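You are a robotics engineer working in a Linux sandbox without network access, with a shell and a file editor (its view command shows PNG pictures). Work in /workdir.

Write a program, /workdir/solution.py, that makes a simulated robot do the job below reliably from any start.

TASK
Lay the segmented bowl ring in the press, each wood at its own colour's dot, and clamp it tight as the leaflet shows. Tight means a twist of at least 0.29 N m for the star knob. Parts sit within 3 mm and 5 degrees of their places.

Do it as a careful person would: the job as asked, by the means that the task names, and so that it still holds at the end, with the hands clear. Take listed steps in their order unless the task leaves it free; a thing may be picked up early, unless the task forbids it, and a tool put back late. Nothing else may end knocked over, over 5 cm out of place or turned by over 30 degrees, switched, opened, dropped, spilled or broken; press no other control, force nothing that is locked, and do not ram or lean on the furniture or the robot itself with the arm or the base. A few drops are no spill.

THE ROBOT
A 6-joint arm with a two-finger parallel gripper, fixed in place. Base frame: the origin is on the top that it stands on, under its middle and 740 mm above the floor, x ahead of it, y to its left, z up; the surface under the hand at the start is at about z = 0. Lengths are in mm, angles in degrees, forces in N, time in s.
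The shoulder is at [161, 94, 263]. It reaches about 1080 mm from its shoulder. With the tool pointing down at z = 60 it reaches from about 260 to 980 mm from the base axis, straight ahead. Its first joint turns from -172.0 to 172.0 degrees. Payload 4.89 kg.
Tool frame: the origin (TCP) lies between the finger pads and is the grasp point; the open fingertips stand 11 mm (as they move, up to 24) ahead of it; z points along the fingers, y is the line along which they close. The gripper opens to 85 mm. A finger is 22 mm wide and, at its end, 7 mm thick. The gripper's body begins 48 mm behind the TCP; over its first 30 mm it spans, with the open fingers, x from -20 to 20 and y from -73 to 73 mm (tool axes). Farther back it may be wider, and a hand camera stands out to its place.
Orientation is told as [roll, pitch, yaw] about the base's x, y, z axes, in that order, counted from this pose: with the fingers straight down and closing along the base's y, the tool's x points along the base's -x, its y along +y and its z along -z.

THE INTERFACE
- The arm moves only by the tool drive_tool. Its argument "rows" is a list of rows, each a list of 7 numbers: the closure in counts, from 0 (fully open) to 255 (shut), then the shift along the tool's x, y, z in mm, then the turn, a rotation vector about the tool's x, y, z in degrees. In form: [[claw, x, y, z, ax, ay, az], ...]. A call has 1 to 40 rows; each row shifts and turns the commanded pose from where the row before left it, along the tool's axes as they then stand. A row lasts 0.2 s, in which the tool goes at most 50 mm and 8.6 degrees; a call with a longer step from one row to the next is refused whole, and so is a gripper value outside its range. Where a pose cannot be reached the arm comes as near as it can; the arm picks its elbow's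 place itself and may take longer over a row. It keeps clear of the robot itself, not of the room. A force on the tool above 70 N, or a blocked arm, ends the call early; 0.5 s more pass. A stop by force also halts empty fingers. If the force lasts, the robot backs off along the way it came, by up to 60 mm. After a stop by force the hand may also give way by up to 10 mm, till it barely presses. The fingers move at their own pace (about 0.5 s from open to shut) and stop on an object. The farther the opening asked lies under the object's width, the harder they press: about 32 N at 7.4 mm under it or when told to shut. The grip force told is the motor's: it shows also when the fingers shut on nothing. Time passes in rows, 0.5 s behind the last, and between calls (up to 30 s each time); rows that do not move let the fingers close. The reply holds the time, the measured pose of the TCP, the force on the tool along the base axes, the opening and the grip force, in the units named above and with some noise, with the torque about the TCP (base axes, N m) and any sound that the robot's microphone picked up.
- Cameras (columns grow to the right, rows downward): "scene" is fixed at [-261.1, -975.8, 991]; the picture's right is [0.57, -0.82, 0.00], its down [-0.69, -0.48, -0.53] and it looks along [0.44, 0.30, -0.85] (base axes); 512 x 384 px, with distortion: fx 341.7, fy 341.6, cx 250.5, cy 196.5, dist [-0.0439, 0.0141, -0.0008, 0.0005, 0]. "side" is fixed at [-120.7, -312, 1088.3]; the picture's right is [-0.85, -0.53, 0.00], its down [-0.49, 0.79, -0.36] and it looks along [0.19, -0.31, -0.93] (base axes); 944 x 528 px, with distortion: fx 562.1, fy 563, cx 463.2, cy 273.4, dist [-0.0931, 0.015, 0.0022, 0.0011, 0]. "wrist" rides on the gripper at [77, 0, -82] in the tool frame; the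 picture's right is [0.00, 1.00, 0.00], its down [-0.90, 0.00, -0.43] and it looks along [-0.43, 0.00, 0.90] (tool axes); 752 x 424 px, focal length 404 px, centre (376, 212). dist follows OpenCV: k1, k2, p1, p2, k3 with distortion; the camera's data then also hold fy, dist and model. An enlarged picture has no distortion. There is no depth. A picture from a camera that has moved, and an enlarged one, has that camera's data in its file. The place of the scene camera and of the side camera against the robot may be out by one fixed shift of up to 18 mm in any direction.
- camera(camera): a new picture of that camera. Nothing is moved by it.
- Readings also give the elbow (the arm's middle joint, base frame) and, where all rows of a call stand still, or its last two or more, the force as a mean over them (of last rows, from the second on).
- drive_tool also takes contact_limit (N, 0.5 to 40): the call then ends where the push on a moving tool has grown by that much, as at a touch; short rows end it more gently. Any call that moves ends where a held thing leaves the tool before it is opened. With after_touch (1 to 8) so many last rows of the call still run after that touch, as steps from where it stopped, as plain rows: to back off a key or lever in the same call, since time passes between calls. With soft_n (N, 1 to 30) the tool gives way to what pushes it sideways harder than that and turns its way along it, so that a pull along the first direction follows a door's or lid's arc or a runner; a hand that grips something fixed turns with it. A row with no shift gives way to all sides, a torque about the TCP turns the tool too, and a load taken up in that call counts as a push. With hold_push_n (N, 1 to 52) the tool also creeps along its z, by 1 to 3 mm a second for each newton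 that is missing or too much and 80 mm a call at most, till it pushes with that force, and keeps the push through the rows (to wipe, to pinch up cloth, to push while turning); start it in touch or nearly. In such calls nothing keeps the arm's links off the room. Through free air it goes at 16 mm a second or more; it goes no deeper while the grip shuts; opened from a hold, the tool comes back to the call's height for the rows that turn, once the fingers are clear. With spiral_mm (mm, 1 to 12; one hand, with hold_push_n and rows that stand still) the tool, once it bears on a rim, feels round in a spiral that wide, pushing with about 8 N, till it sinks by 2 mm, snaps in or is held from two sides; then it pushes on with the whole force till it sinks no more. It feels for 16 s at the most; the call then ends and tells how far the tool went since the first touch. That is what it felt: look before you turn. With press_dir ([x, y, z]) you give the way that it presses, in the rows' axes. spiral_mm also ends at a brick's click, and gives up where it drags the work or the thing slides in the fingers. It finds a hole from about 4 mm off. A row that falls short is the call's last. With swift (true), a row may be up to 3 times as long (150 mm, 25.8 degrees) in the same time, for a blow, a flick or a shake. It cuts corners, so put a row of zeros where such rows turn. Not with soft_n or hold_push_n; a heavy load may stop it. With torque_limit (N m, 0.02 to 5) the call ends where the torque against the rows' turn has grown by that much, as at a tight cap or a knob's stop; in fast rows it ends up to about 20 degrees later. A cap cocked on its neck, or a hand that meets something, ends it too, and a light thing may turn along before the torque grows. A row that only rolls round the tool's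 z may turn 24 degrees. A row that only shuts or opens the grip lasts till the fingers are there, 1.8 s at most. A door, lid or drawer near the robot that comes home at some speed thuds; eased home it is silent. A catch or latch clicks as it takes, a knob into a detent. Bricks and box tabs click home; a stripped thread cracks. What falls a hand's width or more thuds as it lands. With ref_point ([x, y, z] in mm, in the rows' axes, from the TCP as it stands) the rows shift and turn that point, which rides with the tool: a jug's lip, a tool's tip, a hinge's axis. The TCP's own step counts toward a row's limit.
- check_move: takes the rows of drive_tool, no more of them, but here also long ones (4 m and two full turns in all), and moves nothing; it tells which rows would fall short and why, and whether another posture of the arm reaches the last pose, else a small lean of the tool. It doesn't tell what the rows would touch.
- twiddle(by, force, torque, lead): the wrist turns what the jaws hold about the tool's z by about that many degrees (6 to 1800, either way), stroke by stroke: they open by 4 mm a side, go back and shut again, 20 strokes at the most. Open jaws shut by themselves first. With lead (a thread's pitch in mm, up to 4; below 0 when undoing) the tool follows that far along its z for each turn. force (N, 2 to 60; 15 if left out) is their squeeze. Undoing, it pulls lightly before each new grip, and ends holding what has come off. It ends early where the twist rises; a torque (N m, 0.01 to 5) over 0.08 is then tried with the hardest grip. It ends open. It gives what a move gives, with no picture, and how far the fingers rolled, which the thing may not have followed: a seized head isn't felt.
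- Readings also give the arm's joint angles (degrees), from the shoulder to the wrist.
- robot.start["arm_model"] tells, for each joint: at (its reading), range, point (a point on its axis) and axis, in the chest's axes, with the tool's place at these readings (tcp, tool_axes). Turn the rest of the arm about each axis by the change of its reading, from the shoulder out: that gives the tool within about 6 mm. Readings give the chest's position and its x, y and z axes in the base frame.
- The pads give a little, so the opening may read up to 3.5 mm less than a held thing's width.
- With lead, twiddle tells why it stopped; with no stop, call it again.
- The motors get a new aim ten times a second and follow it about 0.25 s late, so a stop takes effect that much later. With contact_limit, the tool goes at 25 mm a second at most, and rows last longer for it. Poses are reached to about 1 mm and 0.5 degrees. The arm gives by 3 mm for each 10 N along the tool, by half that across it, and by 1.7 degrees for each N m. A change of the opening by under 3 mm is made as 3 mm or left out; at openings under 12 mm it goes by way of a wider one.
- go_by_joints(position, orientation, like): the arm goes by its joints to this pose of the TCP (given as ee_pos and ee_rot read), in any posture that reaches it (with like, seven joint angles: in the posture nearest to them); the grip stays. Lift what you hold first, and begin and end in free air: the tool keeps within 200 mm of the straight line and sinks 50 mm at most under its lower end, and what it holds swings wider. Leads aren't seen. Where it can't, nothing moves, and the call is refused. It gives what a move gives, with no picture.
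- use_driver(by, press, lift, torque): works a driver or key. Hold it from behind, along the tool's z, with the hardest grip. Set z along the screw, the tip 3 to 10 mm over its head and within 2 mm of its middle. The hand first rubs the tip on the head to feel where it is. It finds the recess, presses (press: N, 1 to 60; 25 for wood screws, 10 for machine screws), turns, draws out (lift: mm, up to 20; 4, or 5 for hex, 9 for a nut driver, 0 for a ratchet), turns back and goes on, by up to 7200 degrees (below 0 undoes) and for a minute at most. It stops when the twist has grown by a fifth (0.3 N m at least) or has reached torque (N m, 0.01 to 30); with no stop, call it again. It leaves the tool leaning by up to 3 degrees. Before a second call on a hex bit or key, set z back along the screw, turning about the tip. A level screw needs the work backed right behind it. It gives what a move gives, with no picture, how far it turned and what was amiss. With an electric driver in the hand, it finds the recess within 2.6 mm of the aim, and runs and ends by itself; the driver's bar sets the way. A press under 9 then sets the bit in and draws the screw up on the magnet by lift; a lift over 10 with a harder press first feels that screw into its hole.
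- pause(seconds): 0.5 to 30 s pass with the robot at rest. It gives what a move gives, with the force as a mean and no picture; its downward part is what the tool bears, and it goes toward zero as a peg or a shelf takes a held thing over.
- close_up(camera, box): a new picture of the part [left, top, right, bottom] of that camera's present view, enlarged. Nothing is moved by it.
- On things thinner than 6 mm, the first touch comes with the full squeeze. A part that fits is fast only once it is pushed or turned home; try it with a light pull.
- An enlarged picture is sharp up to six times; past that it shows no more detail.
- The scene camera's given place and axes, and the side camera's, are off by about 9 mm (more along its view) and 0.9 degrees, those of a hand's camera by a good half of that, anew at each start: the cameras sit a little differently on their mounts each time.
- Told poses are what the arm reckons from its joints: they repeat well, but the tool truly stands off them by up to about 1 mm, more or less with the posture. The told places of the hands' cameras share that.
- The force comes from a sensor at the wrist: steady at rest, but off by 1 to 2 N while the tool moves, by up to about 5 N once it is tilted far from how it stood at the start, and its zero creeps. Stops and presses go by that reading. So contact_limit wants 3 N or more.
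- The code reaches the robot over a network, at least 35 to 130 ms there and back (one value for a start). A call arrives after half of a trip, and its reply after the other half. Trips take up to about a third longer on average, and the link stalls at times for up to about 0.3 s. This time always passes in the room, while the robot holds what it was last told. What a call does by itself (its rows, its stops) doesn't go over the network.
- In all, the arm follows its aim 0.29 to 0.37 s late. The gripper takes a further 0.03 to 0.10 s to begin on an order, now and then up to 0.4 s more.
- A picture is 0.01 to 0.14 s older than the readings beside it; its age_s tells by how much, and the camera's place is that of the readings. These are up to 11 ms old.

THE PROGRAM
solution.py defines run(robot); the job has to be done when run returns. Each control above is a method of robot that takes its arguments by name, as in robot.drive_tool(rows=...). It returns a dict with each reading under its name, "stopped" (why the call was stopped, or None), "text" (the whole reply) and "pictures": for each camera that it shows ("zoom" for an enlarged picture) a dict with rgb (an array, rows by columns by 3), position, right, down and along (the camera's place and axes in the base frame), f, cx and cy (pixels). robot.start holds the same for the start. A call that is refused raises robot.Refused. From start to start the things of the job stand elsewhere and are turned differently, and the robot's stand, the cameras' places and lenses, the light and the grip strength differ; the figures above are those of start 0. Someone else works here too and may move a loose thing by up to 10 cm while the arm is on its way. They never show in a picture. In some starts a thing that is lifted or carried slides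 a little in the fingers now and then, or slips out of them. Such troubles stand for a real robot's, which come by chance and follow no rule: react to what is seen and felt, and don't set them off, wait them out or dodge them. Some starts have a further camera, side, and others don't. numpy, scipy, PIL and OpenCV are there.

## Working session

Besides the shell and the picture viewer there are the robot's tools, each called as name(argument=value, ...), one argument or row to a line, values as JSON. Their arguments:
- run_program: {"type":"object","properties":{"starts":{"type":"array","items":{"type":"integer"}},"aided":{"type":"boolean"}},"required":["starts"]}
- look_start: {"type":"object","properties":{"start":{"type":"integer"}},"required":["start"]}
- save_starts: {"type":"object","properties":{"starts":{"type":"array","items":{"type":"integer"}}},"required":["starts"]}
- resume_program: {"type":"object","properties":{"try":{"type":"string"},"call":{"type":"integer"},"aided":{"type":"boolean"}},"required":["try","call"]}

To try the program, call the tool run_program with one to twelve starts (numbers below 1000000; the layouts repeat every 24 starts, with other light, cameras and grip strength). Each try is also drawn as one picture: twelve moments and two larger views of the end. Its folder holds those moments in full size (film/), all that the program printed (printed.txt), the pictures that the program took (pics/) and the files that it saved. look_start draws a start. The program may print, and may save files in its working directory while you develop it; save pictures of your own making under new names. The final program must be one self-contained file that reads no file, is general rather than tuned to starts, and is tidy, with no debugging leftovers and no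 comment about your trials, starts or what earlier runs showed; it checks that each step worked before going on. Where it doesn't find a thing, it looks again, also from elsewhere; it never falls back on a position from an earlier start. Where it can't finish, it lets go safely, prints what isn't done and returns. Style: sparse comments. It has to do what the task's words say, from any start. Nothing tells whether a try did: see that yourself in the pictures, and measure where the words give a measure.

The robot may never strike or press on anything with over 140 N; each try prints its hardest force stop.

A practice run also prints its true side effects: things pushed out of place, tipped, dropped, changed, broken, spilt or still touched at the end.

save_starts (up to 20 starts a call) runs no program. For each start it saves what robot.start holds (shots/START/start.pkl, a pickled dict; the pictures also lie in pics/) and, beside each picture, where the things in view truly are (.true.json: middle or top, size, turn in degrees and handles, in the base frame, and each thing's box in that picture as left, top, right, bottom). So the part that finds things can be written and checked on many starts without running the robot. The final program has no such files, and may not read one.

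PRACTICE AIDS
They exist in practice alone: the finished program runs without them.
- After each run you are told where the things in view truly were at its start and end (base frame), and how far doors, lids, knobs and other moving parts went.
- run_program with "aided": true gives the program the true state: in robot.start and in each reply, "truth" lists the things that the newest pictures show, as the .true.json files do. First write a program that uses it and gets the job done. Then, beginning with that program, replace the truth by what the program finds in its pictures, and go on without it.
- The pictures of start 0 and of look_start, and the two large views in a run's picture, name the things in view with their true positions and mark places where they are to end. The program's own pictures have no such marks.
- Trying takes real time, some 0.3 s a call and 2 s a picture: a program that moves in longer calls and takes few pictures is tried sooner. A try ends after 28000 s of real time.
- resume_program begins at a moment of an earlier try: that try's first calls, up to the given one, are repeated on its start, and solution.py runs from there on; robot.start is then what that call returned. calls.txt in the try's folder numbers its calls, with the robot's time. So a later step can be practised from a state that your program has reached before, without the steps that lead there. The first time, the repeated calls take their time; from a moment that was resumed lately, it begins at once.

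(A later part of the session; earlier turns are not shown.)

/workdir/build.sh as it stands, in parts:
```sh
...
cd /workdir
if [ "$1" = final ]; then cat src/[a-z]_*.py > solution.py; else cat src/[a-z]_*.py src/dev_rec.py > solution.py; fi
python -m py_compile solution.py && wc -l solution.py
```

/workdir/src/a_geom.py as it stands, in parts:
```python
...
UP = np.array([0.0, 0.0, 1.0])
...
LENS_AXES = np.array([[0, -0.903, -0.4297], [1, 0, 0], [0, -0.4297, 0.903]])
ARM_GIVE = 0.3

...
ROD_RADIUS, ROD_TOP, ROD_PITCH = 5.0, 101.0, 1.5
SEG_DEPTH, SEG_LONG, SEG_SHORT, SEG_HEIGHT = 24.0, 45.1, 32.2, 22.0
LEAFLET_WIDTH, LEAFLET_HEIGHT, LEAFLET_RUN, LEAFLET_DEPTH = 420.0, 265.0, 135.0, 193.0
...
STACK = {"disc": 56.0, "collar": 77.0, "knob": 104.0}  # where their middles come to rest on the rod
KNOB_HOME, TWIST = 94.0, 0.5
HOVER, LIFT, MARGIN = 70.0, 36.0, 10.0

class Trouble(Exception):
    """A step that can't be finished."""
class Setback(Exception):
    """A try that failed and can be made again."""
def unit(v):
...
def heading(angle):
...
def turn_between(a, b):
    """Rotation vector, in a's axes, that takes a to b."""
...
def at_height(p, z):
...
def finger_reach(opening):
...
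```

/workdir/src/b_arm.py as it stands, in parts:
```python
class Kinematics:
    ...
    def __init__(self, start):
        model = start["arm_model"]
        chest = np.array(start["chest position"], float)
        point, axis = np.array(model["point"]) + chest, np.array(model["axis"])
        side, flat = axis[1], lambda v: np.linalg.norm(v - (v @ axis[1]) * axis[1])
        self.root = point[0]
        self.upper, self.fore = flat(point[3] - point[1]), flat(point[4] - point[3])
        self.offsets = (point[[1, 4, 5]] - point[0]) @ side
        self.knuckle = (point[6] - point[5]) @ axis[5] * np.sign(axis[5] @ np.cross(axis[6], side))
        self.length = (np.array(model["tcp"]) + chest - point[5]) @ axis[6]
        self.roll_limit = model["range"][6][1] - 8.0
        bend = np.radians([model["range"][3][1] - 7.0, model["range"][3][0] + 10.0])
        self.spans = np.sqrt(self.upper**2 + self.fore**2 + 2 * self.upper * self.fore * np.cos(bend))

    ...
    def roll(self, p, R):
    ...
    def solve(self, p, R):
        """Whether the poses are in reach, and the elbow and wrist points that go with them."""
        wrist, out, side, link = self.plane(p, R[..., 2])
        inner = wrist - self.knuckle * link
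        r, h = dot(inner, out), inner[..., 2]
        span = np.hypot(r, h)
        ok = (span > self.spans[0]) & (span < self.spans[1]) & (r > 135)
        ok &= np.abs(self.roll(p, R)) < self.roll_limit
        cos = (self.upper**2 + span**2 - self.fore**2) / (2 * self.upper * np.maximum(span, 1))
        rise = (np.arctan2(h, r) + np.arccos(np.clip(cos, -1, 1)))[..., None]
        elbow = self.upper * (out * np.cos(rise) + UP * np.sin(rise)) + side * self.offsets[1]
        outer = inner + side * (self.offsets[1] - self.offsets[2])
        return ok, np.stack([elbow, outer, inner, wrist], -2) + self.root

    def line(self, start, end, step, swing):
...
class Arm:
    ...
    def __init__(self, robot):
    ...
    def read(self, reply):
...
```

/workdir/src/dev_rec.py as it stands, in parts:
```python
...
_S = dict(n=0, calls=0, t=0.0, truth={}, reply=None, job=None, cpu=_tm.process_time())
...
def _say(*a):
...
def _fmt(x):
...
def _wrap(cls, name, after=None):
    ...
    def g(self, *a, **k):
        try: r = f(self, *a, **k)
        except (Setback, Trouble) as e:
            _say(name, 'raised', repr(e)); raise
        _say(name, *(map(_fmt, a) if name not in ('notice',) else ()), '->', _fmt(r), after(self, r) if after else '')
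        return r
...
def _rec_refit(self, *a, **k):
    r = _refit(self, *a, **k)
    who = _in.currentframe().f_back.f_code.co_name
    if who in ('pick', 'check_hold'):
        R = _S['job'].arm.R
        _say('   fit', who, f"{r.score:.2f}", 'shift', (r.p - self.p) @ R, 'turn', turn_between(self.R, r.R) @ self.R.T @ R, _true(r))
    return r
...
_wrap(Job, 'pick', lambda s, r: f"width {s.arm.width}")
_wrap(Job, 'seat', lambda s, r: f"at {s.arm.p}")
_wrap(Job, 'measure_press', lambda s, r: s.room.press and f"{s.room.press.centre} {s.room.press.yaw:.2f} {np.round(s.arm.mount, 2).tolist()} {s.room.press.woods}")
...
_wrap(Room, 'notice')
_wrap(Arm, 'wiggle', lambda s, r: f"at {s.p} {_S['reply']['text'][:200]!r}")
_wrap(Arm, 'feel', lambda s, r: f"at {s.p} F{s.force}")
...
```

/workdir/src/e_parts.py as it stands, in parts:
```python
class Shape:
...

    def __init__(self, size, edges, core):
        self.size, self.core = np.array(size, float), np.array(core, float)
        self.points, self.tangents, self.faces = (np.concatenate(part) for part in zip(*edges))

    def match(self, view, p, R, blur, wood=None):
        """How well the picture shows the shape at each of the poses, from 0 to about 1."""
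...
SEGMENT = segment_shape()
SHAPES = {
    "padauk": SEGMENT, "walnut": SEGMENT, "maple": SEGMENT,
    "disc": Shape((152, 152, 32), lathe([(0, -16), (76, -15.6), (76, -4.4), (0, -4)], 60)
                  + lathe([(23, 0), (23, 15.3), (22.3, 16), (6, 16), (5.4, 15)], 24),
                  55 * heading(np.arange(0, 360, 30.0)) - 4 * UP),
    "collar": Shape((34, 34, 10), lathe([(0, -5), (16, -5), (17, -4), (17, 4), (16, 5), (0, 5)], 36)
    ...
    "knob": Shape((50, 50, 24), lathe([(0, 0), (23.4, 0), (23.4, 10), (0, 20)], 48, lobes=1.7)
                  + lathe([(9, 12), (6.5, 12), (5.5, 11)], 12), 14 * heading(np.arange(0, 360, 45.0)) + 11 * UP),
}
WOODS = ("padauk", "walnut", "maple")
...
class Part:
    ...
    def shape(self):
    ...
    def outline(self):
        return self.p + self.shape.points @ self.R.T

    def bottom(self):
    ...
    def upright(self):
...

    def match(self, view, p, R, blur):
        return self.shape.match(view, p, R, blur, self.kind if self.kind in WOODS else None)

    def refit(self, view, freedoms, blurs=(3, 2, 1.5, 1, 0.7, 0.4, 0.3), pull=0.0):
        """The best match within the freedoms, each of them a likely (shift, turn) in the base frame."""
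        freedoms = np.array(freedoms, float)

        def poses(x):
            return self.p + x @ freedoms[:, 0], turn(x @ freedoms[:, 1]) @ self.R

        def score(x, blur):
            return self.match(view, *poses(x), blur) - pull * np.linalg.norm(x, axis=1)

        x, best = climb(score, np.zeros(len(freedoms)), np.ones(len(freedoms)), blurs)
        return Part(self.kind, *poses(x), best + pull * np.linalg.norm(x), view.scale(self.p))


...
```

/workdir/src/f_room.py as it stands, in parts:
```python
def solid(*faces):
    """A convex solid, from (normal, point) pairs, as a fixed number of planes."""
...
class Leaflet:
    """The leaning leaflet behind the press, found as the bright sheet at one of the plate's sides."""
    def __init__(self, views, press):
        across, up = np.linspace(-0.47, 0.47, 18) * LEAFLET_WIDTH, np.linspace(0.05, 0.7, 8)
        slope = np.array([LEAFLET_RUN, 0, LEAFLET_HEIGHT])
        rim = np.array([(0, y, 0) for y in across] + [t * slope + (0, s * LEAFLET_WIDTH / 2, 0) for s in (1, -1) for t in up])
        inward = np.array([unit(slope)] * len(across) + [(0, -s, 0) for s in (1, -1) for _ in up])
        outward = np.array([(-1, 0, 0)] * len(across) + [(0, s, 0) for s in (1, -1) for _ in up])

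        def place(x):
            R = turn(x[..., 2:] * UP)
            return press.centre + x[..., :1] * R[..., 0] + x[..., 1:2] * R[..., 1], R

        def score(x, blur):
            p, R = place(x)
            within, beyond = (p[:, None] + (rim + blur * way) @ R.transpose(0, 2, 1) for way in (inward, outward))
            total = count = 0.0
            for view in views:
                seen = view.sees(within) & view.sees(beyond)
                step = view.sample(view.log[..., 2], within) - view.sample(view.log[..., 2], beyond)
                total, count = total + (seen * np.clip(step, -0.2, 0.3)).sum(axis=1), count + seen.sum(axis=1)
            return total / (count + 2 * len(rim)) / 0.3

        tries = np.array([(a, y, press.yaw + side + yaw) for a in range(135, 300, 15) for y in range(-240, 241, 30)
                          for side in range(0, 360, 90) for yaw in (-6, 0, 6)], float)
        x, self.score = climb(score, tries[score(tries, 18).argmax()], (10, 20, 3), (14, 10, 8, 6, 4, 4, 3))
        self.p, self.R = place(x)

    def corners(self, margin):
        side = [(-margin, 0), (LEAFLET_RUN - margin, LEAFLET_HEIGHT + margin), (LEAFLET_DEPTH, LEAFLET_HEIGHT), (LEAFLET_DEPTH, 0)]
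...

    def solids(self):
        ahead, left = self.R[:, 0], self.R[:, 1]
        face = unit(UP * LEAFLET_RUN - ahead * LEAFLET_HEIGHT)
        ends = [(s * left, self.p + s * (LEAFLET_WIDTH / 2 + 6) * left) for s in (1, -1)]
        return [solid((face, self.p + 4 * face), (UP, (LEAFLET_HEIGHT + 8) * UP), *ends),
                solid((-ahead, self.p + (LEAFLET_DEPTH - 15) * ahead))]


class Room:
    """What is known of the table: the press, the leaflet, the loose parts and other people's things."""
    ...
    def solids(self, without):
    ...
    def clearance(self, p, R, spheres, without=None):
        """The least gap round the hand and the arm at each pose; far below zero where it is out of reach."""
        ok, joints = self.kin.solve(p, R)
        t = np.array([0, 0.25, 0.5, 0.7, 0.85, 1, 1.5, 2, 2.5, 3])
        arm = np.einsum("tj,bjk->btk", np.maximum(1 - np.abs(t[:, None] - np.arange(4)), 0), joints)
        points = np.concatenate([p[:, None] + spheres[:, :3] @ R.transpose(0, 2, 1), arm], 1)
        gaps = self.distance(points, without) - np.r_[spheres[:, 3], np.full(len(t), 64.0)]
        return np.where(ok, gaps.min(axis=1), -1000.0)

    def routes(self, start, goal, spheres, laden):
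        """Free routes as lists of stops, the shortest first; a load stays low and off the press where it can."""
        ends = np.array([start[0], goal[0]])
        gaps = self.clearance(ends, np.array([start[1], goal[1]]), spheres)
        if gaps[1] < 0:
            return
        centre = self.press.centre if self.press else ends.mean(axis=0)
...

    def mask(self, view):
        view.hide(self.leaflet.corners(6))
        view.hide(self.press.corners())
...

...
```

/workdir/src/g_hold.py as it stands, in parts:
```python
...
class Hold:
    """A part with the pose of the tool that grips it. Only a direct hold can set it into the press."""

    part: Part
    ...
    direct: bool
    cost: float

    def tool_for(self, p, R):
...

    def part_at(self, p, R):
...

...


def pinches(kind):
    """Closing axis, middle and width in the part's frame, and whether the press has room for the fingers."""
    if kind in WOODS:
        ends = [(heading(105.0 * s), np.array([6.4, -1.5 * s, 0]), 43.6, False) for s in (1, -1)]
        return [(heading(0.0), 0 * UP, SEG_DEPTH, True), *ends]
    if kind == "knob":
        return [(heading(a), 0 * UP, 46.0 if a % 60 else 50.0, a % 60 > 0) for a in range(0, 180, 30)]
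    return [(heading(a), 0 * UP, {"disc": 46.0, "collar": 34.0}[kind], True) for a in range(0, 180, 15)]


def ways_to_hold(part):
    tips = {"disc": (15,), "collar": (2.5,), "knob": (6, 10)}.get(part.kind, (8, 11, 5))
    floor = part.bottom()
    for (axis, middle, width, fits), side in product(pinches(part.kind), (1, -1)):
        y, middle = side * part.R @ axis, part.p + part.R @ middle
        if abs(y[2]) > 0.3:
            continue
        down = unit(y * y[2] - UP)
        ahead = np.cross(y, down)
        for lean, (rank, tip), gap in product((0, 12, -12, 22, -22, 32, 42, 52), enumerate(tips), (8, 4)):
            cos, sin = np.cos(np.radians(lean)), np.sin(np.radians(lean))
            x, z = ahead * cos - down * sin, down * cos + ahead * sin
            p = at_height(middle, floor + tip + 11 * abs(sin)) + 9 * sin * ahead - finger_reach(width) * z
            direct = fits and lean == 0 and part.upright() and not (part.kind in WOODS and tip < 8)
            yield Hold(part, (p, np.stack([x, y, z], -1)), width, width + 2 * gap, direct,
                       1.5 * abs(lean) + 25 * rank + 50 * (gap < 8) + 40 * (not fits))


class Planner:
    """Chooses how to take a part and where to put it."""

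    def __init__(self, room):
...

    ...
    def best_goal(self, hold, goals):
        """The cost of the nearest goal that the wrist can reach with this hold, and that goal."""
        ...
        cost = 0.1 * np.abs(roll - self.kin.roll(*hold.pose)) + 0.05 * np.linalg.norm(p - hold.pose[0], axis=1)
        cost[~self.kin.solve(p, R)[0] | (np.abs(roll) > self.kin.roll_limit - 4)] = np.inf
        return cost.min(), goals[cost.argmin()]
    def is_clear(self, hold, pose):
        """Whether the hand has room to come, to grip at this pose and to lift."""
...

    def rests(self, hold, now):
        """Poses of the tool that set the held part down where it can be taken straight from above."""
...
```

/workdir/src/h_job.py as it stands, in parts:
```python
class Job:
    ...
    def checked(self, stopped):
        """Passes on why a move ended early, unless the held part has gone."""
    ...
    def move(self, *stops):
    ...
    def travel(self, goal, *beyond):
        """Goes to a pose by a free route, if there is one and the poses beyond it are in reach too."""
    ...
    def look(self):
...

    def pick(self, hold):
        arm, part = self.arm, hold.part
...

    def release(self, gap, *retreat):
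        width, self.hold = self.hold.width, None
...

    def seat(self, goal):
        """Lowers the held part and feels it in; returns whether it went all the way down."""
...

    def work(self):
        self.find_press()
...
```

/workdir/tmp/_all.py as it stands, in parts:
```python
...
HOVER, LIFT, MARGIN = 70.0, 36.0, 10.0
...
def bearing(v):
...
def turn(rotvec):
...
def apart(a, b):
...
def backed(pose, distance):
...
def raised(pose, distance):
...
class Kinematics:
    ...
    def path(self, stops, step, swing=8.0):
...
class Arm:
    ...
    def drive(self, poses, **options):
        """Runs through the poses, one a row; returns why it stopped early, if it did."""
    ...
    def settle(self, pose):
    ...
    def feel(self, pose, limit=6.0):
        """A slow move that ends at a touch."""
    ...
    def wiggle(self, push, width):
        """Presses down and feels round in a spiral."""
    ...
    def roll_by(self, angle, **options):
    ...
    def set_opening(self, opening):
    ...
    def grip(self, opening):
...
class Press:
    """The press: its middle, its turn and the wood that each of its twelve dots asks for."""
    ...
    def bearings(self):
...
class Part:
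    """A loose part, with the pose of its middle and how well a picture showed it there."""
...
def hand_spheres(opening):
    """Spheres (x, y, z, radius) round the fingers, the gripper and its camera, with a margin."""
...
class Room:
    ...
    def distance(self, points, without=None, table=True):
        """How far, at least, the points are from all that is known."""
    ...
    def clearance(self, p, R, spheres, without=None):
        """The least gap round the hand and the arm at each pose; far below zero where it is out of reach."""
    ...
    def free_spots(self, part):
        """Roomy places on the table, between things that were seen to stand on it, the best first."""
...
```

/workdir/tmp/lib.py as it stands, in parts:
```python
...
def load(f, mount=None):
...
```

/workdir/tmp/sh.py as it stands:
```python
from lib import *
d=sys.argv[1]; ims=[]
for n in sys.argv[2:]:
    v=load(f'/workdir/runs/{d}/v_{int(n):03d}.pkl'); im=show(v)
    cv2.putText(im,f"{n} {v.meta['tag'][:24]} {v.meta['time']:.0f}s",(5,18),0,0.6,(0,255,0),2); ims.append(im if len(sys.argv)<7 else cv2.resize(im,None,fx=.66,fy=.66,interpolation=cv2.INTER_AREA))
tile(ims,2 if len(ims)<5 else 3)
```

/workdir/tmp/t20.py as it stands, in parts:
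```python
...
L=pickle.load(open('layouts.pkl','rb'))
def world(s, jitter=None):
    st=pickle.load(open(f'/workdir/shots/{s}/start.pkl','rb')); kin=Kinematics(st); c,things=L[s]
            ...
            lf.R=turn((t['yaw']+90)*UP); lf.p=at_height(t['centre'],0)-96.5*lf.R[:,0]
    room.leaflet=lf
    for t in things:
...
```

View /workdir/tmp/a.png

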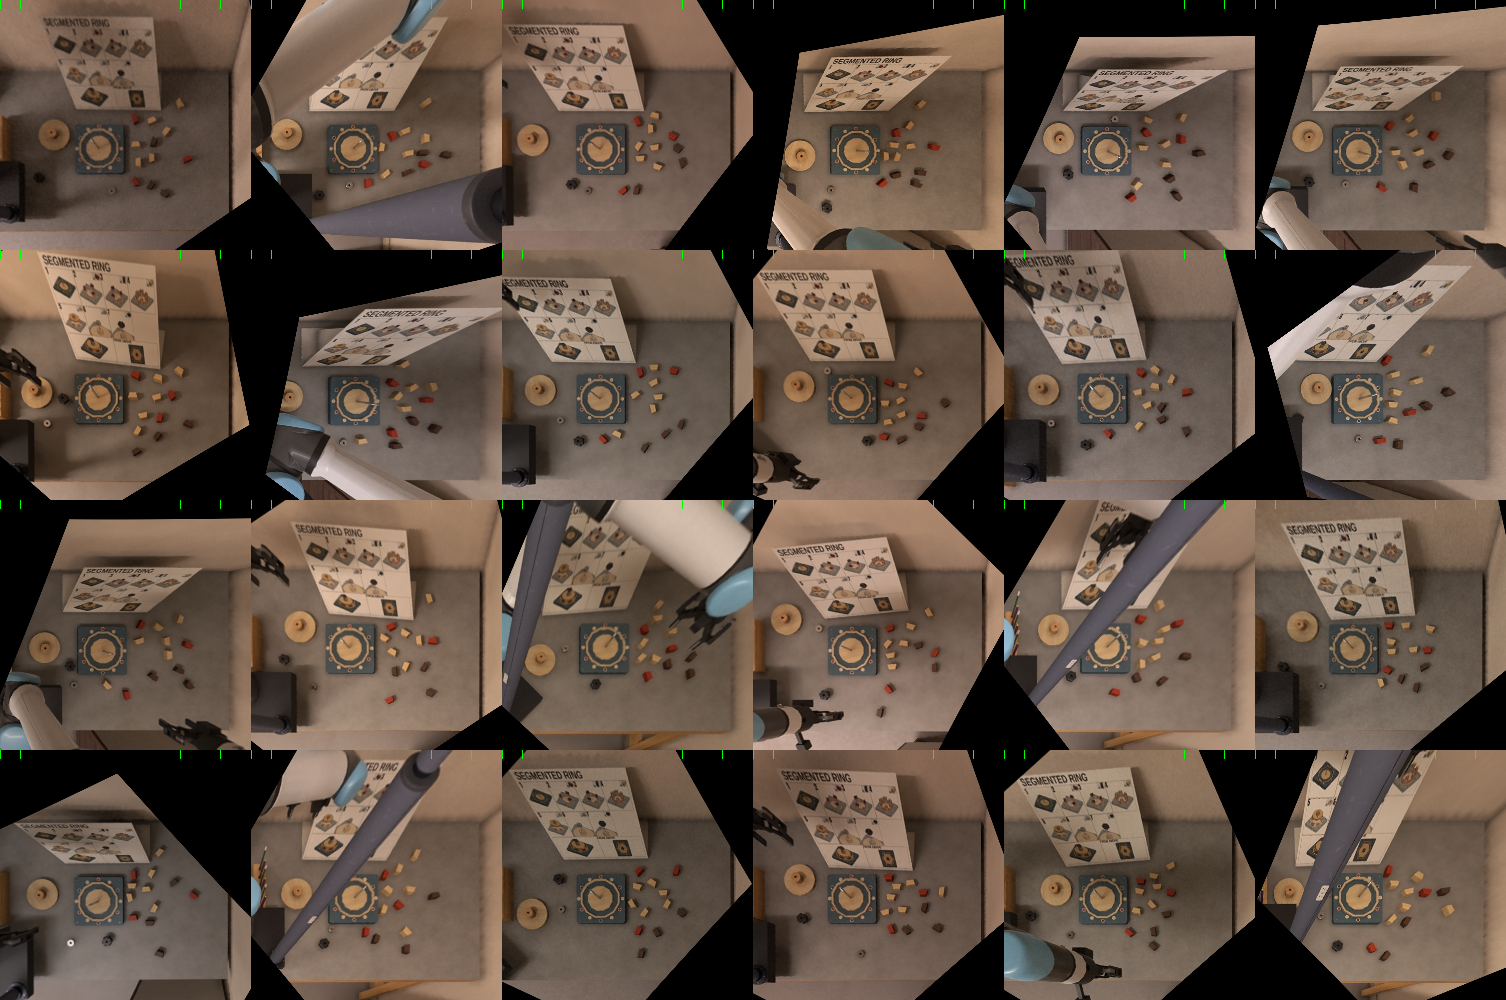

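```bash
cd /workdir; python - <<'E'
def sub(f,*pairs):
    s=open('src/'+f).read()
    for a,b in zip(pairs[::2],pairs[1::2]):
        assert s.count(a)==1,(f,a,s.count(a))
        s=s.replace(a,b)
    open('src/'+f,'w').write(s)
open('tmp/ed.py','w').write('''def sub(f,*pairs):
    s=open('/workdir/src/'+f).read()
    for a,b in zip(pairs[::2],pairs[1::2]):
        assert s.count(a)==1,(f,a,s.count(a))
        s=s.replace(a,b)
    open('/workdir/src/'+f,'w').write(s)
def cut(f,start,end,new):
    s=open('/workdir/src/'+f).read()
    assert s.count(start)==1,(f,start,s.count(start))
    i=s.index(start); j=s.index(end,i+1) if end else len(s)
    open('/workdir/src/'+f,'w').write(s[:i]+new+s[j:])
''')
E
cd tmp; python - <<'E'
from ed import *
sub('b_arm.py','''        """Whether the poses are in reach, and the elbow and wrist points that go with them."""''','''        """Whether the poses are in reach, and points along the forearm and the wrist that go with them."""''',
'''        return ok, np.stack([elbow, outer, inner, wrist], -2) + self.root
''','''        chain = [(elbow, outer, 10), (outer, inner, 3), (inner, wrist, 3)]
        points = [a + (b - a) * (k + 1) / count for a, b, count in chain for k in range(count)]
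        caps = [outer + 20 * unit(outer - inner), inner - 14 * link, wrist - 20 * R[..., 2]]
        return ok, np.stack(points + caps, -2) + self.root
''')
sub('f_room.py','''        ok, joints = self.kin.solve(p, R)
        t = np.array([0, 0.25, 0.5, 0.7, 0.85, 1, 1.5, 2, 2.5, 3])
        arm = np.einsum("tj,bjk->btk", np.maximum(1 - np.abs(t[:, None] - np.arange(4)), 0), joints)
''','''        ok, arm = self.kin.solve(p, R)
''','np.full(len(t), 64.0)','np.full(arm.shape[1], ARM_RADIUS)',
'''        self.p, self.R = place(x)
''','''        self.p, self.R = place(x)
        self.ahead = max(heading(press.bearings()[::3]), key=lambda way: way @ self.R[:, 0])
''','''    def solids(self):
        ahead''','''    def solids(self):
        """The leaflet, and the wall that is taken to stand right behind it."""
        ahead''','''                solid((-ahead, self.p + (LEAFLET_DEPTH - 15) * ahead))]''','''                solid((-self.ahead, max(self.corners(0), key=lambda p: p @ self.ahead) - 8 * self.ahead))]''')
sub('a_geom.py','ARM_GIVE = 0.3','ARM_GIVE, ARM_RADIUS = 0.3, 49.0')
sub('e_parts.py','''    def __init__(self, size, edges, core):
        self.size, self.core = np.array(size, float), np.array(core, float)
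        self.points, self.tangents, self.faces = (np.concatenate(part) for part in zip(*edges))
''','''    def __init__(self, size, edges, core, hidden=()):
        self.size, self.core = np.array(size, float), np.array(core, float)
        self.points, self.tangents, self.faces = (np.concatenate(part) for part in zip(*edges))
        self.skin = np.array([*self.points, *hidden])
''','''14 * heading(np.arange(0, 360, 45.0)) + 11 * UP),''','''14 * heading(np.arange(0, 360, 45.0)) + 11 * UP,
                  hidden=14 * heading(np.arange(0, 360, 20.0)) - 12 * UP),''',
'''                  55 * heading(np.arange(0, 360, 30.0)) - 4 * UP),''','''                  55 * heading(np.arange(0, 360, 30.0)) - 4 * UP, hidden=70 * heading(np.arange(0, 360, 30.0)) - 16 * UP),''',
'self.p + self.shape.points @ self.R.T','self.p + self.shape.skin @ self.R.T',
'''    def match(self, view, p, R, blur):
        return self.shape.match(view, p, R, blur, self.kind if self.kind in WOODS else None)

    def refit(self, view, freedoms, blurs=(3, 2, 1.5, 1, 0.7, 0.4, 0.3), pull=0.0):''','''    def refit(self, view, freedoms, blurs=(3, 2, 1.5, 1, 0.7, 0.4, 0.3), pull=0.0, colour=True):''',
'''        freedoms = np.array(freedoms, float)
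''','''        freedoms, wood = np.array(freedoms, float), self.kind if colour and self.kind in WOODS else None
''','return self.match(view, *poses(x), blur) - pull','return self.shape.match(view, *poses(x), blur, wood) - pull')
cut('g_hold.py','def pinches','class Planner','''def pinches(kind):
    """Closing axis, middle and width in the part's frame, and a cost that is 0 where the press has room for the fingers."""
    for angle in range(0, 180, 15):
        axis = heading(angle)
        if kind in WOODS and angle:
            corners = SEGMENT.skin[np.abs(SEGMENT.skin[:, 2]) < 5]
            ends = corners[np.argsort(corners @ axis)[[0, -1]]]
            yield axis, at_height(ends.mean(axis=0), 0), (ends[1] - ends[0]) @ axis, 40 if angle % 90 in (15, 75) else 70
        else:
            yield axis, 0 * UP, 46.0 if kind == "disc" else SHAPES[kind].size[0], 0


def ways_to_hold(part):
    tips = {"disc": (15,), "collar": (2.5,), "knob": (6, 10)}.get(part.kind, (8, 11, 5))
    floor = part.bottom()
    for (axis, middle, width, cost), side in product(pinches(part.kind), (1, -1)):
        y, middle = side * part.R @ axis, part.p + part.R @ middle
        if abs(y[2]) > 0.3:
            continue
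        down = unit(y * y[2] - UP)
        ahead = np.cross(y, down)
        for lean, (rank, tip), gap in product((0, 12, -12, 22, -22, 32, 42, 50), enumerate(tips), (8, 4)):
            cos, sin = np.cos(np.radians(lean)), np.sin(np.radians(lean))
            x, z = ahead * cos - down * sin, down * cos + ahead * sin
            p = at_height(middle, floor + tip + 11 * abs(sin)) + 9 * sin * ahead - finger_reach(width) * z
            direct = cost == lean == 0 and part.upright() and not (part.kind in WOODS and tip < 8)
            yield Hold(part, (p, np.stack([x, y, z], -1)), width, width + 2 * gap, direct,
                       cost + 1.5 * abs(lean) + 25 * rank + 50 * (gap < 8))


''')
E
cat > t20w.py <<'E'
import re
s=open('t20.py').read()
a=s.index("    yaw=45."); b=s.index("    room.leaflet=lf")
s=s[:a]+'''    c,yaw,lp,lR=W[s]; c=np.array([round(c[0]/50)*50,round((c[1]+40)/50)*50-40,0.]) if not yaw else c
    press=Press.__new__(Press); press.centre=c; press.yaw=yaw; press.woods=['padauk','maple','walnut','maple']*3
    room=Room(kin); room.press=press
    lf=Leaflet.__new__(Leaflet); lf.R=lR; lf.p=lp; lf.ahead=heading(yaw)
'''+s[b:]
s=s.replace("def world","W=pickle.load(open('worlds.pkl','rb'))\ndef world")
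open('t20.py','w').write(s)
E
python t20w.py; (python t20.py $(seq 0 11) > o1.txt 2>&1 &) ; timeout 560 python t20.py $(seq 12 23) | cut -c1-170; sleep 3; cut -c1-170 o1.txt
```

```text
12 p p p w w w m m m m m m d c k 4s
13 p p p w w w m m m m m NOROUTE M50/33 m d C12/34 c K22/50 k 11s
14 p p p w W32/24 w W12/44 w m m m m m M12/24 ^ m D12/46 d c k 5s
15 p p P22/24 p w w W12/44 w m m m m m M32/44 m d c k 4s
16 p p P22/24 p w w W22/24 w m m m m M12/24 m M22/33 m d c k 5s
17 p p p w w w m m m m m m d C12/34 c K32/50 k 5s
18 p p P42/24 p w w W12/24 w m m m m m' NOHOLD maple[array([ 541., -790.,   11.])] - d c k 5s
19 p p p' w w W22/24 w m m m m M22/24 m M0/44 m d c k 5s
20 p p P42/44 p w w W42/24 w m m m M12/24 m M12/24 m M22/24 m d c k 6s
21 p p P12/24 p w W12/24 w W22/24 w m m m m m M32/40 m d c k 5s
22 p p P12/24 p w w w m m m m m M22/24 m d c K12/50 k 4s
23 p p ^ p w w W22/24 W0/24 W0/24 W0/24 W0/24 W0/24 W0/24 W0/24 W0/24 W0/24 W0/24 W0/24 W0/24 W0/24 W0/24 W0/24 W0/24 W0/24 W0/24 W0/24 W0/24 W0/24 W0/24 W0/24 W0/24 w m 
0 p p P22/24 p w w w m m m m m M42/45 m d c K12/50 k 5s
1 p p p w w W12/24 w m m m m M12/24 m M42/45 m d c K12/50 k 5s
2 p p P22/24 p w W22/24 w W22/44 w m m m m m M12/24 m d c k 6s
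3 p p P12/24 p w w W0/24 W0/24 W0/24 W0/24 W0/24 W0/24 W0/24 W0/24 W0/24 W0/24 W0/24 W0/24 W0/24 W0/24 W0/24 W0/24 W0/24 W0/24 W0/24 W0/24 W0/24 W0/24 W0/24 NOREST - m m 
4 p p P32/24 p w w W32/33 w m m m m m M32/24 ^ m d c k 4s
5 p p P12/24 p w w W12/24 w m m m m m M42/33 m d c K12/50 k 5s
6 p p p w w W12/24 w m m m m m M12/44 m d C12/34 c k 5s
7 p p p w w W12/24 w m m m m m M12/44 m d c K12/50 k 5s
8 ^ p p P12/24 p w w w m m m m m m d c k 5s
9 p p p w w W42/44 w m m m m m M32/24 m d c k 4s
10 p p p w w w m m m m m m d C22/34 c k 4s
11 p p P0/44 p w w W32/33 w m m m m m M22/24 m d c K12/50 k 5s
```

```bash
cd /workdir/tmp; python - <<'E'
from ed import *
sub('b_arm.py','[6][1] - 8.0','[6][1] - 3.0')
sub('g_hold.py','self.kin.roll_limit - 4','self.kin.roll_limit - 2')
cut('g_hold.py','    def rests','@@@','') if 0 else None
s=open('/workdir/src/g_hold.py').read(); i=s.index('    def rests')
s=s[:i]+'''    def is_handy(self, part):
        """Whether a part that lies so can be taken straight to the press."""
        goals = self.goals(part.kind)
        return not goals or any(hold.direct and self.kin.solve(*hold.pose)[0] and self.best_goal(hold, goals)[0] < np.inf
                                for hold in ways_to_hold(part))

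    def rests(self, hold, now):
        """Poses of the tool that set the held part down where it is handy."""
        part = hold.part
        for spot in self.room.free_spots(part):
            spot = at_height(spot, part.p[2] - part.bottom())
            poses = [hold.tool_for(spot, turn(a * UP) @ part.R) for a in range(0, 360, 30)]
            poses.sort(key=lambda pose: abs(self.kin.roll(*pose) - self.kin.roll(*now)))
            yield from islice((pose for pose in poses if self.is_clear(hold, pose) and self.is_handy(hold.part_at(*pose))), 2)


'''
open('/workdir/src/g_hold.py','w').write(s)
E
cat > t26.py <<'E'
from t20 import *
for s,c in ((18,(541,-790)),(13,(544,-830)),(16,(460,-853)),(3,(528,-859)),(14,(929,-278))):
    room=world(s); part=min(room.parts,key=lambda p:apart(p.p,c)); kin=room.kin; room.parts=[part]; lf=room.leaflet
    print(s,'r',round(apart(part.p,kin.root)),'rel',((part.p-lf.p)@lf.R).round())
    best=[]
    for h in ways_to_hold(part):
        if not kin.solve(*h.pose)[0]: continue
        poses=[backed(h.pose,d) for d in (0,7,15,25,45,HOVER)]+[raised(h.pose,LIFT)]
        P,RR=map(np.array,zip(*poses)); sp=hand_spheres(h.opening); c_=room.clearance(P,RR,sp,part)
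        pts=h.pose[0]+sp[:,:3]@h.pose[1].T; k=(room.distance(pts,part)-sp[:,3]).argmin()
        best.append((c_.min(),c_.round(),round(h.width),round(h.opening),round(np.degrees(np.arctan2(h.pose[1][2,0],-h.pose[1][2,2]))),round(bearing(h.pose[1][:,0]@lf.R)),round(kin.roll(*h.pose)),sp[k].round()))
    best.sort(key=lambda b:-b[0])
    for b in best[:3]: print('   ',*b[1:])
E
python t26.py; python sh.py 016_start36 6 7 8 9
```

```text
18 r 925 rel [  52. -257.   11.]
    [-3. -0.  1.  4. 10. 25. -2.] 45 61 50 18 79 [  9. -53. -30.  14.]
    [-4. -0.  1.  4.  9. 25. -2.] 45 61 50 18 79 [  9. -53. -30.  14.]
    [-5. -0.  1.  4.  8. 24. -2.] 45 61 50 18 79 [  9. -53. -30.  14.]
13 r 961 rel [ 103. -282.   11.]
    [ 0.  1.  1.  6.  8. 14.  1.] 33 49 50 7 103 [  9. -58. -72.  14.]
    [ 0.  1.  1.  8. 10. 18.  1.] 33 41 50 7 103 [  9. -58. -72.  14.]
    [ 0.  1.  1.  6.  8. 14.  3.] 33 49 50 7 103 [  9. -58. -72.  14.]
16 r 942 rel [   5. -266.   11.]
    [10. 13. 14. 18. 31. 54. 13.] 33 41 42 4 93 [-11.  21.  22.   2.]
    [10. 13. 14. 20. 34. 55. 13.] 33 41 50 4 91 [-11.  21.  22.   2.]
    [10. 13. 14. 15. 26. 47. 13.] 33 41 32 4 96 [  9. -26. -16.  14.]
3 r 978 rel [  26. -362.   11.]
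    [13. 14. 17. 14. 17. 16. 23.] 45 61 22 -107 -142 [-11.  31.  18.   2.]
    [12. 19. 25. 21. 24. 25. 30.] 44 60 22 -92 -158 [-11.  30.  18.   2.]
    [12. 19. 26. 35. 54. 65. 48.] 40 56 22 -17 124 [-11.  28.  19.   2.]
14 r 913 rel [  -7. -360.   11.]
    [13. 20. 28. 38. 58. 60. 49.] 45 61 0 13 91 [-11.  31.  18.   2.]
    [13. 20. 28. 38. 58. 73. 49.] 45 61 0 -167 -89 [-11.  31.  18.   2.]
    [13. 20. 25. 25. 25. 33. 25.] 45 61 0 73 31 [-11.  31.  18.   2.]
```

View /workdir/tmp/a.png

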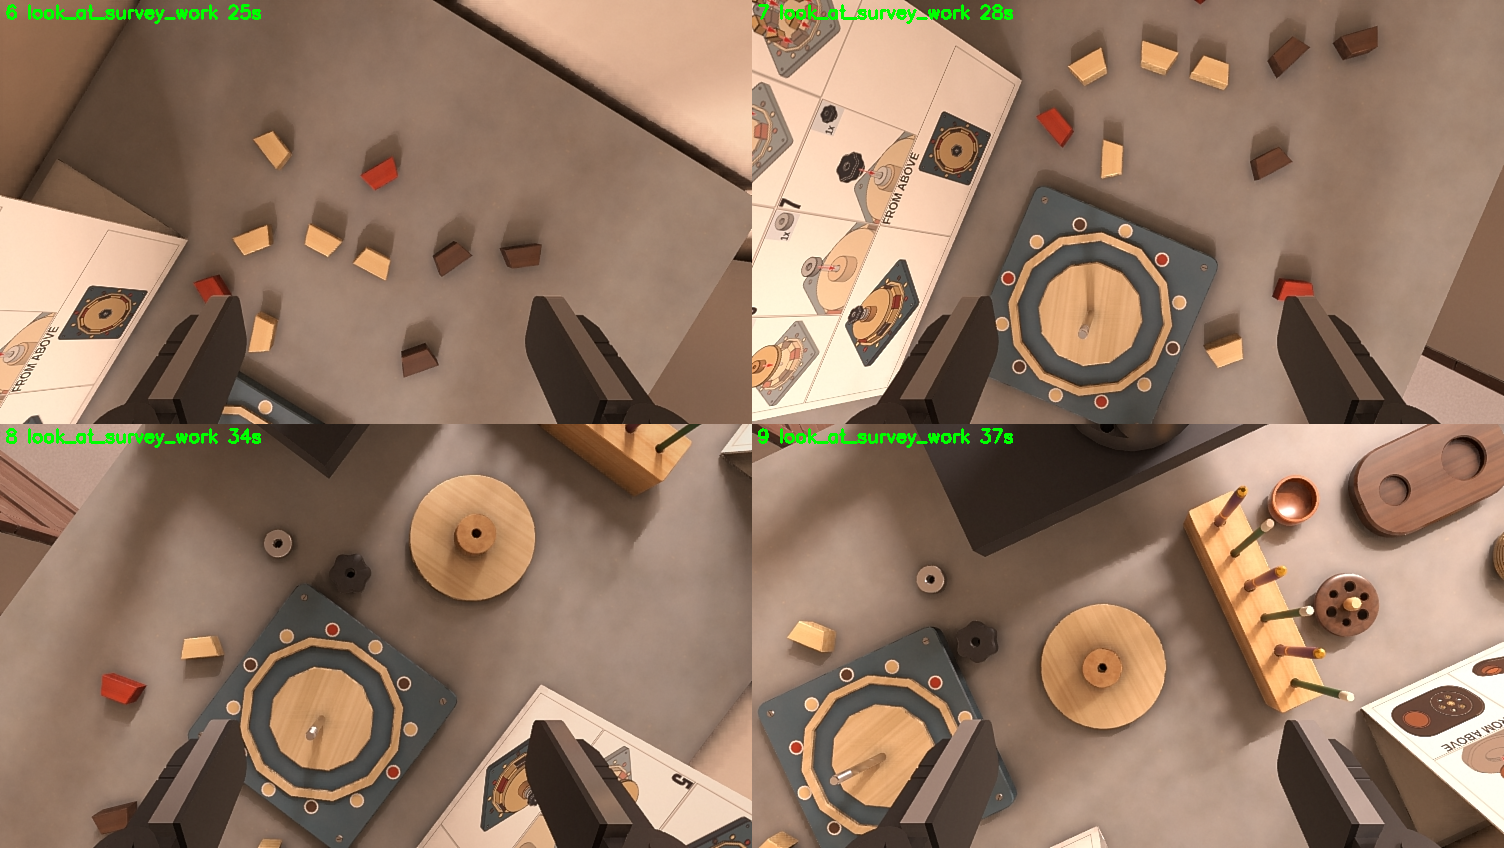

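```bash
cd /workdir/tmp; python - <<'E'
from ed import *
sub('f_room.py','LEAFLET_WIDTH / 2 + 6) * left','LEAFLET_WIDTH / 2 + 1) * left','self.p + 4 * face','self.p + 2 * face')
cut('f_room.py','    def routes(','    def mask(','''    def detours(self, start, goal, laden):
        """Lists of stops from start to goal, the shortest first; a load stays low and off the press where it can."""
        (p0, _), (p1, _) = start, goal
        centre = self.press.centre if self.press else (p0 + p1) / 2
        vias = [(p0 + p1) / 2, *(centre + r * heading(a) for r in (125, 240) for a in range(0, 360, 45))]
        heights = [min(p0[2], p1[2]) + 16, *(max(p0[2], p1[2]) + np.array([0, 30, 70, 140, 240]))]
        options = [([], 1.0)]
        for via, z, lift, square in product(vias, heights, (0, 1), (0, 1)):
            if (not lift or z > p0[2] + 1) and (not square or abs(z - p1[2]) > 1):
                last = at_height(p1, z) if z > p1[2] else at_height(via, p1[2])
                points = [at_height(p0, z)] * lift + [at_height(via, z)] + [last] * square
                options += [(points, delay) for delay in (1.0, 8.0, 0.12)]

        def cost(option):
            points = np.array([p0, *option[0], p1])
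            lengths, middles = np.linalg.norm(np.diff(points, axis=0), axis=1), (points[1:] + points[:-1]) / 2
            over = np.linalg.norm((middles - centre)[:, :2], axis=1) < 130
            return lengths @ (1 + laden * (middles[:, 2] / 100 + over)) + 15 * len(points) + 150 * (option[1] != 1)

        return (self.kin.stops(start, points, goal, delay) for points, delay in sorted(options, key=cost)[:500])

    def routes(self, start, goal, spheres, laden):
        """Routes that keep a margin from everything, except near their ends where there is less room."""
        ends, axes = map(np.array, zip(start, goal))
        gaps = self.clearance(ends, axes, spheres)

        def is_free(*stops):
            p, R = self.kin.path(stops, 14.0)
            least = np.clip((gaps - 1 + 0.15 * np.linalg.norm(p[:, None] - ends, axis=2)).min(axis=1), -25, MARGIN)
            return all((self.clearance(p[part], R[part], spheres) >= least[part]).all()
                       for part in (slice(None, None, 5), slice(None)))

        for leaving, coming in product((0, 1), repeat=2):
            first, last = backed(start, 90 * leaving), backed(goal, 90 * coming)
            if gaps[1] >= 0 and (not leaving or is_free(start, first)) and (not coming or is_free(goal, last)):
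                yield from ([first] * leaving + stops + [goal] * coming
                            for stops in self.detours(first, last, laden) if is_free(first, *stops))

''')
cut('h_job.py','    def pick(','    def release(','''    def sight_held(self):
        """The held part's pose as the hand camera sees it: near where it should be, unless it is clearly elsewhere."""
        view, (x, y, z) = self.look(), self.arm.R.T
        part = self.hold.part_at(self.arm.p, self.arm.R)
        near = part.refit(view, [(0.7 * x, 0 * y), (0.7 * z, 0 * y)], (1, 0.7, 0.4, 0.3), pull=0.004, colour=False)
        far = part.refit(view, [(3 * x, 0 * y), (4 * z, 0 * y), (0 * y, 5 * y)], pull=0.01, colour=False)
        seen = far if far.score > near.score + 0.04 else near
        return seen, (seen.p - part.p) @ self.arm.R, np.linalg.norm(turn_between(part.R, seen.R))

    def pick(self, hold):
        arm, part = self.arm, hold.part
        self.move(backed(hold.pose, 32))
        arm.settle(backed(hold.pose, 32))
        arm.feel(hold.pose)
        widths = (20, 50) if part.kind in WOODS and not hold.direct else (hold.width - 4, hold.width + 2)
        if np.linalg.norm(arm.p - hold.pose[0]) < 3.5 and widths[0] < arm.grip(0) < widths[1]:
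            y = arm.R[:, 1]
            centred = Part(part.kind, part.p + y * (y @ (arm.p - hold.pose[0])), arm.R @ hold.pose[1].T @ part.R)
            self.hold = Hold(centred, (arm.p, arm.R), arm.width, hold.opening, hold.direct)
            self.room.parts.remove(part)
            if hold.direct:
                seen, self.hold.bias, _ = self.sight_held()
                self.hold.direct = seen.score > 0.4 and np.linalg.norm(self.hold.bias) < 3.2
            self.move(raised(arm.aim, LIFT))
        else:
            self.plan.failed.append(hold.pose)
            arm.grip(hold.opening)
            self.move(backed(arm.aim, HOVER))
            raise Setback("the part wasn't gripped")

    def check_hold(self):
        """Looks whether the part has slid between the pads since it was gripped."""
        seen, shift, turned = self.sight_held()
        if np.linalg.norm(shift - self.hold.bias) > 1.9 or turned > 3:
            self.hold.part = Part(seen.kind, seen.p - self.arm.R @ self.hold.bias, seen.R)
            self.hold.pose = (self.arm.p, self.arm.R)

''')
cut('h_job.py','    def seat(','    def work(','''    def seat(self, height):
        """Lowers the held part and feels it in; returns how far the tool stays above the height."""
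        arm = self.arm
        for _ in range(3):
            self.checked(arm.feel((at_height(arm.aim[0], height - 3), arm.aim[1])))
            before = arm.p[2]
            if before > height + SEATED:
                self.checked(arm.wiggle(12, 3))
            if not height + SEATED < arm.p[2] < before - 1:
                break
        return arm.p[2] - height

    def tamp(self, p, R):
        """Presses on a segment's top with the shut fingers; returns whether it is down."""
        arm, top = self.arm, (p + (SEG_HEIGHT / 2 + finger_reach(0)) * UP, R)
        arm.set_opening(0)
        self.move(raised(top, 18))
        arm.feel(raised(top, -4), 12.0)
        down = abs(arm.p[2] - top[0][2]) < SEATED
        self.move(raised(top, 30))
        return down

    def insert(self):
        arm, kind = self.arm, self.hold.part.kind
        name, pose = self.plan.best_goal(self.hold, self.plan.goals(kind))[1]
        depth = SEG_HEIGHT if kind in WOODS else ROD_TOP - Part(kind, *pose).bottom()
        if not self.travel(raised(self.hold.tool_for(*pose), depth + 13)):
            raise Setback("there is no way to the press")
        for _ in range(3):
            self.check_hold()
            goal = self.hold.tool_for(*pose)
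            self.move(raised(goal, depth + 4))
            arm.settle(raised(goal, depth + 4))
            left = self.seat(goal[0][2])
            if left < (10 if kind in WOODS else SEATED + 1):
                self.room.placed[name] = Part(kind, *pose)
                self.release(4 if kind in WOODS else 6, raised(arm.aim, 0 if kind == "knob" else depth + 20))
                if kind in WOODS and left > SEATED and not self.tamp(pose[0], goal[1]):
                    raise Trouble("a segment stands proud")
                return
            self.move(raised(arm.aim, depth + 13 - left))
        raise Setback("the part doesn't go in")

    def tighten(self):
        """Runs the knob down stroke by stroke, and ends in small steps until the twist is there."""
        arm, kin = self.arm, self.arm.kin
        start, turned = at_height(self.room.press.centre, arm.p[2]), 0.0
        for _ in range(14):
            sunk = min(turned / 360 * ROD_PITCH, STACK["knob"] - KNOB_HOME)
            arm.set_opening(62)
            self.move((start - sunk * UP, kin.axes(start, -UP, kin.roll(*arm.aim))))
            arm.roll_by(-160 - kin.roll(*arm.aim))
            arm.grip(54)
            rest = arm.torque[2]
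            if arm.grip(0) < 40:
                raise Trouble("the knob isn't on the rod")
            arm.drive([raised(arm.aim, -0.8)])
            arm.roll_by(320, torque_limit=0.12)
            while kin.roll(*arm.aim) < 155 and arm.torque[2] - rest < TWIST:
                arm.roll_by(4)
            turned += kin.roll(*arm.aim) + 160
            self.tight = arm.torque[2] - rest >= TWIST
            arm.grip(62)
            if self.tight:
                return
        raise Trouble("the knob doesn't get tight")

''')
sub('a_geom.py','HOVER, LIFT, MARGIN = 70.0, 36.0, 10.0','HOVER, LIFT, MARGIN, SEATED = 70.0, 36.0, 10.0, 1.4','KNOB_HOME, TWIST = 94.0, 0.5','KNOB_HOME, TWIST = 94.0, 0.45')
sub('g_hold.py','    cost: float\n','    cost: float = 0.0\n    bias: np.ndarray = None  # how far off the hand camera saw the part when it was gripped\n')
sub('dev_rec.py',"if who in ('pick', 'check_hold'):","if who in ('sight_held',):","_wrap(Job, 'seat',","_wrap(Job, 'tamp', lambda s, r: '')\n_wrap(Job, 'seat',",
" {_S['reply']['text'][:200]!r}","","_say(name, *(map(_fmt, a) if name not in ('notice',) else ()), '->', _fmt(r),","_say(name, *(map(_fmt, a) if name not in ('notice', 'pick', 'measure_press') else ()), '->', _fmt(r)[:900 if name != 'feel' else 7],")
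E
(python t20.py 3 11 13 2 5 21 > o1.txt 2>&1 &) ; timeout 560 python t20.py 18 23 20 14 16 | cut -c1-170; sleep 8; cut -c1-170 o1.txt; ../build.sh
```

```text
18 p p P42/24 p w w W12/24 w m m m m m' NOHOLD maple[array([ 541., -790.,   11.])] - d c k 5s
23 p p ^ p w w W22/24 w m m m m m M22/44 m D12/46 d c k 5s
20 p p P42/44 p w w W42/24 w m m m M12/24 m M12/24 m M22/24 m d c k 6s
14 p p p w W22/24 w W12/44 w m m m m m M12/24 ^ m D12/46 d c k 4s
16 p p P22/24 p w w W22/24 w m m m m M12/24 m M22/33 m d c k 5s
3 p p P12/24 p w w W0/24 w m m m ^ m M22/24 m M32/45 m d c k 5s
11 p p P0/44 p w w W32/33 w m m m m m M22/24 m d c K12/50 k 4s
13 p p p w w w m m m m m NOROUTE NOROUTE M22/33 m d C12/34 c K22/50 k 12s
2 p p P22/24 p w W22/24 w W22/44 w m m m m m M12/24 m d c k 4s
5 p p P12/24 p w w W12/24 w m m m m m M22/44 m d c K12/50 k 4s
1422 solution.py
```

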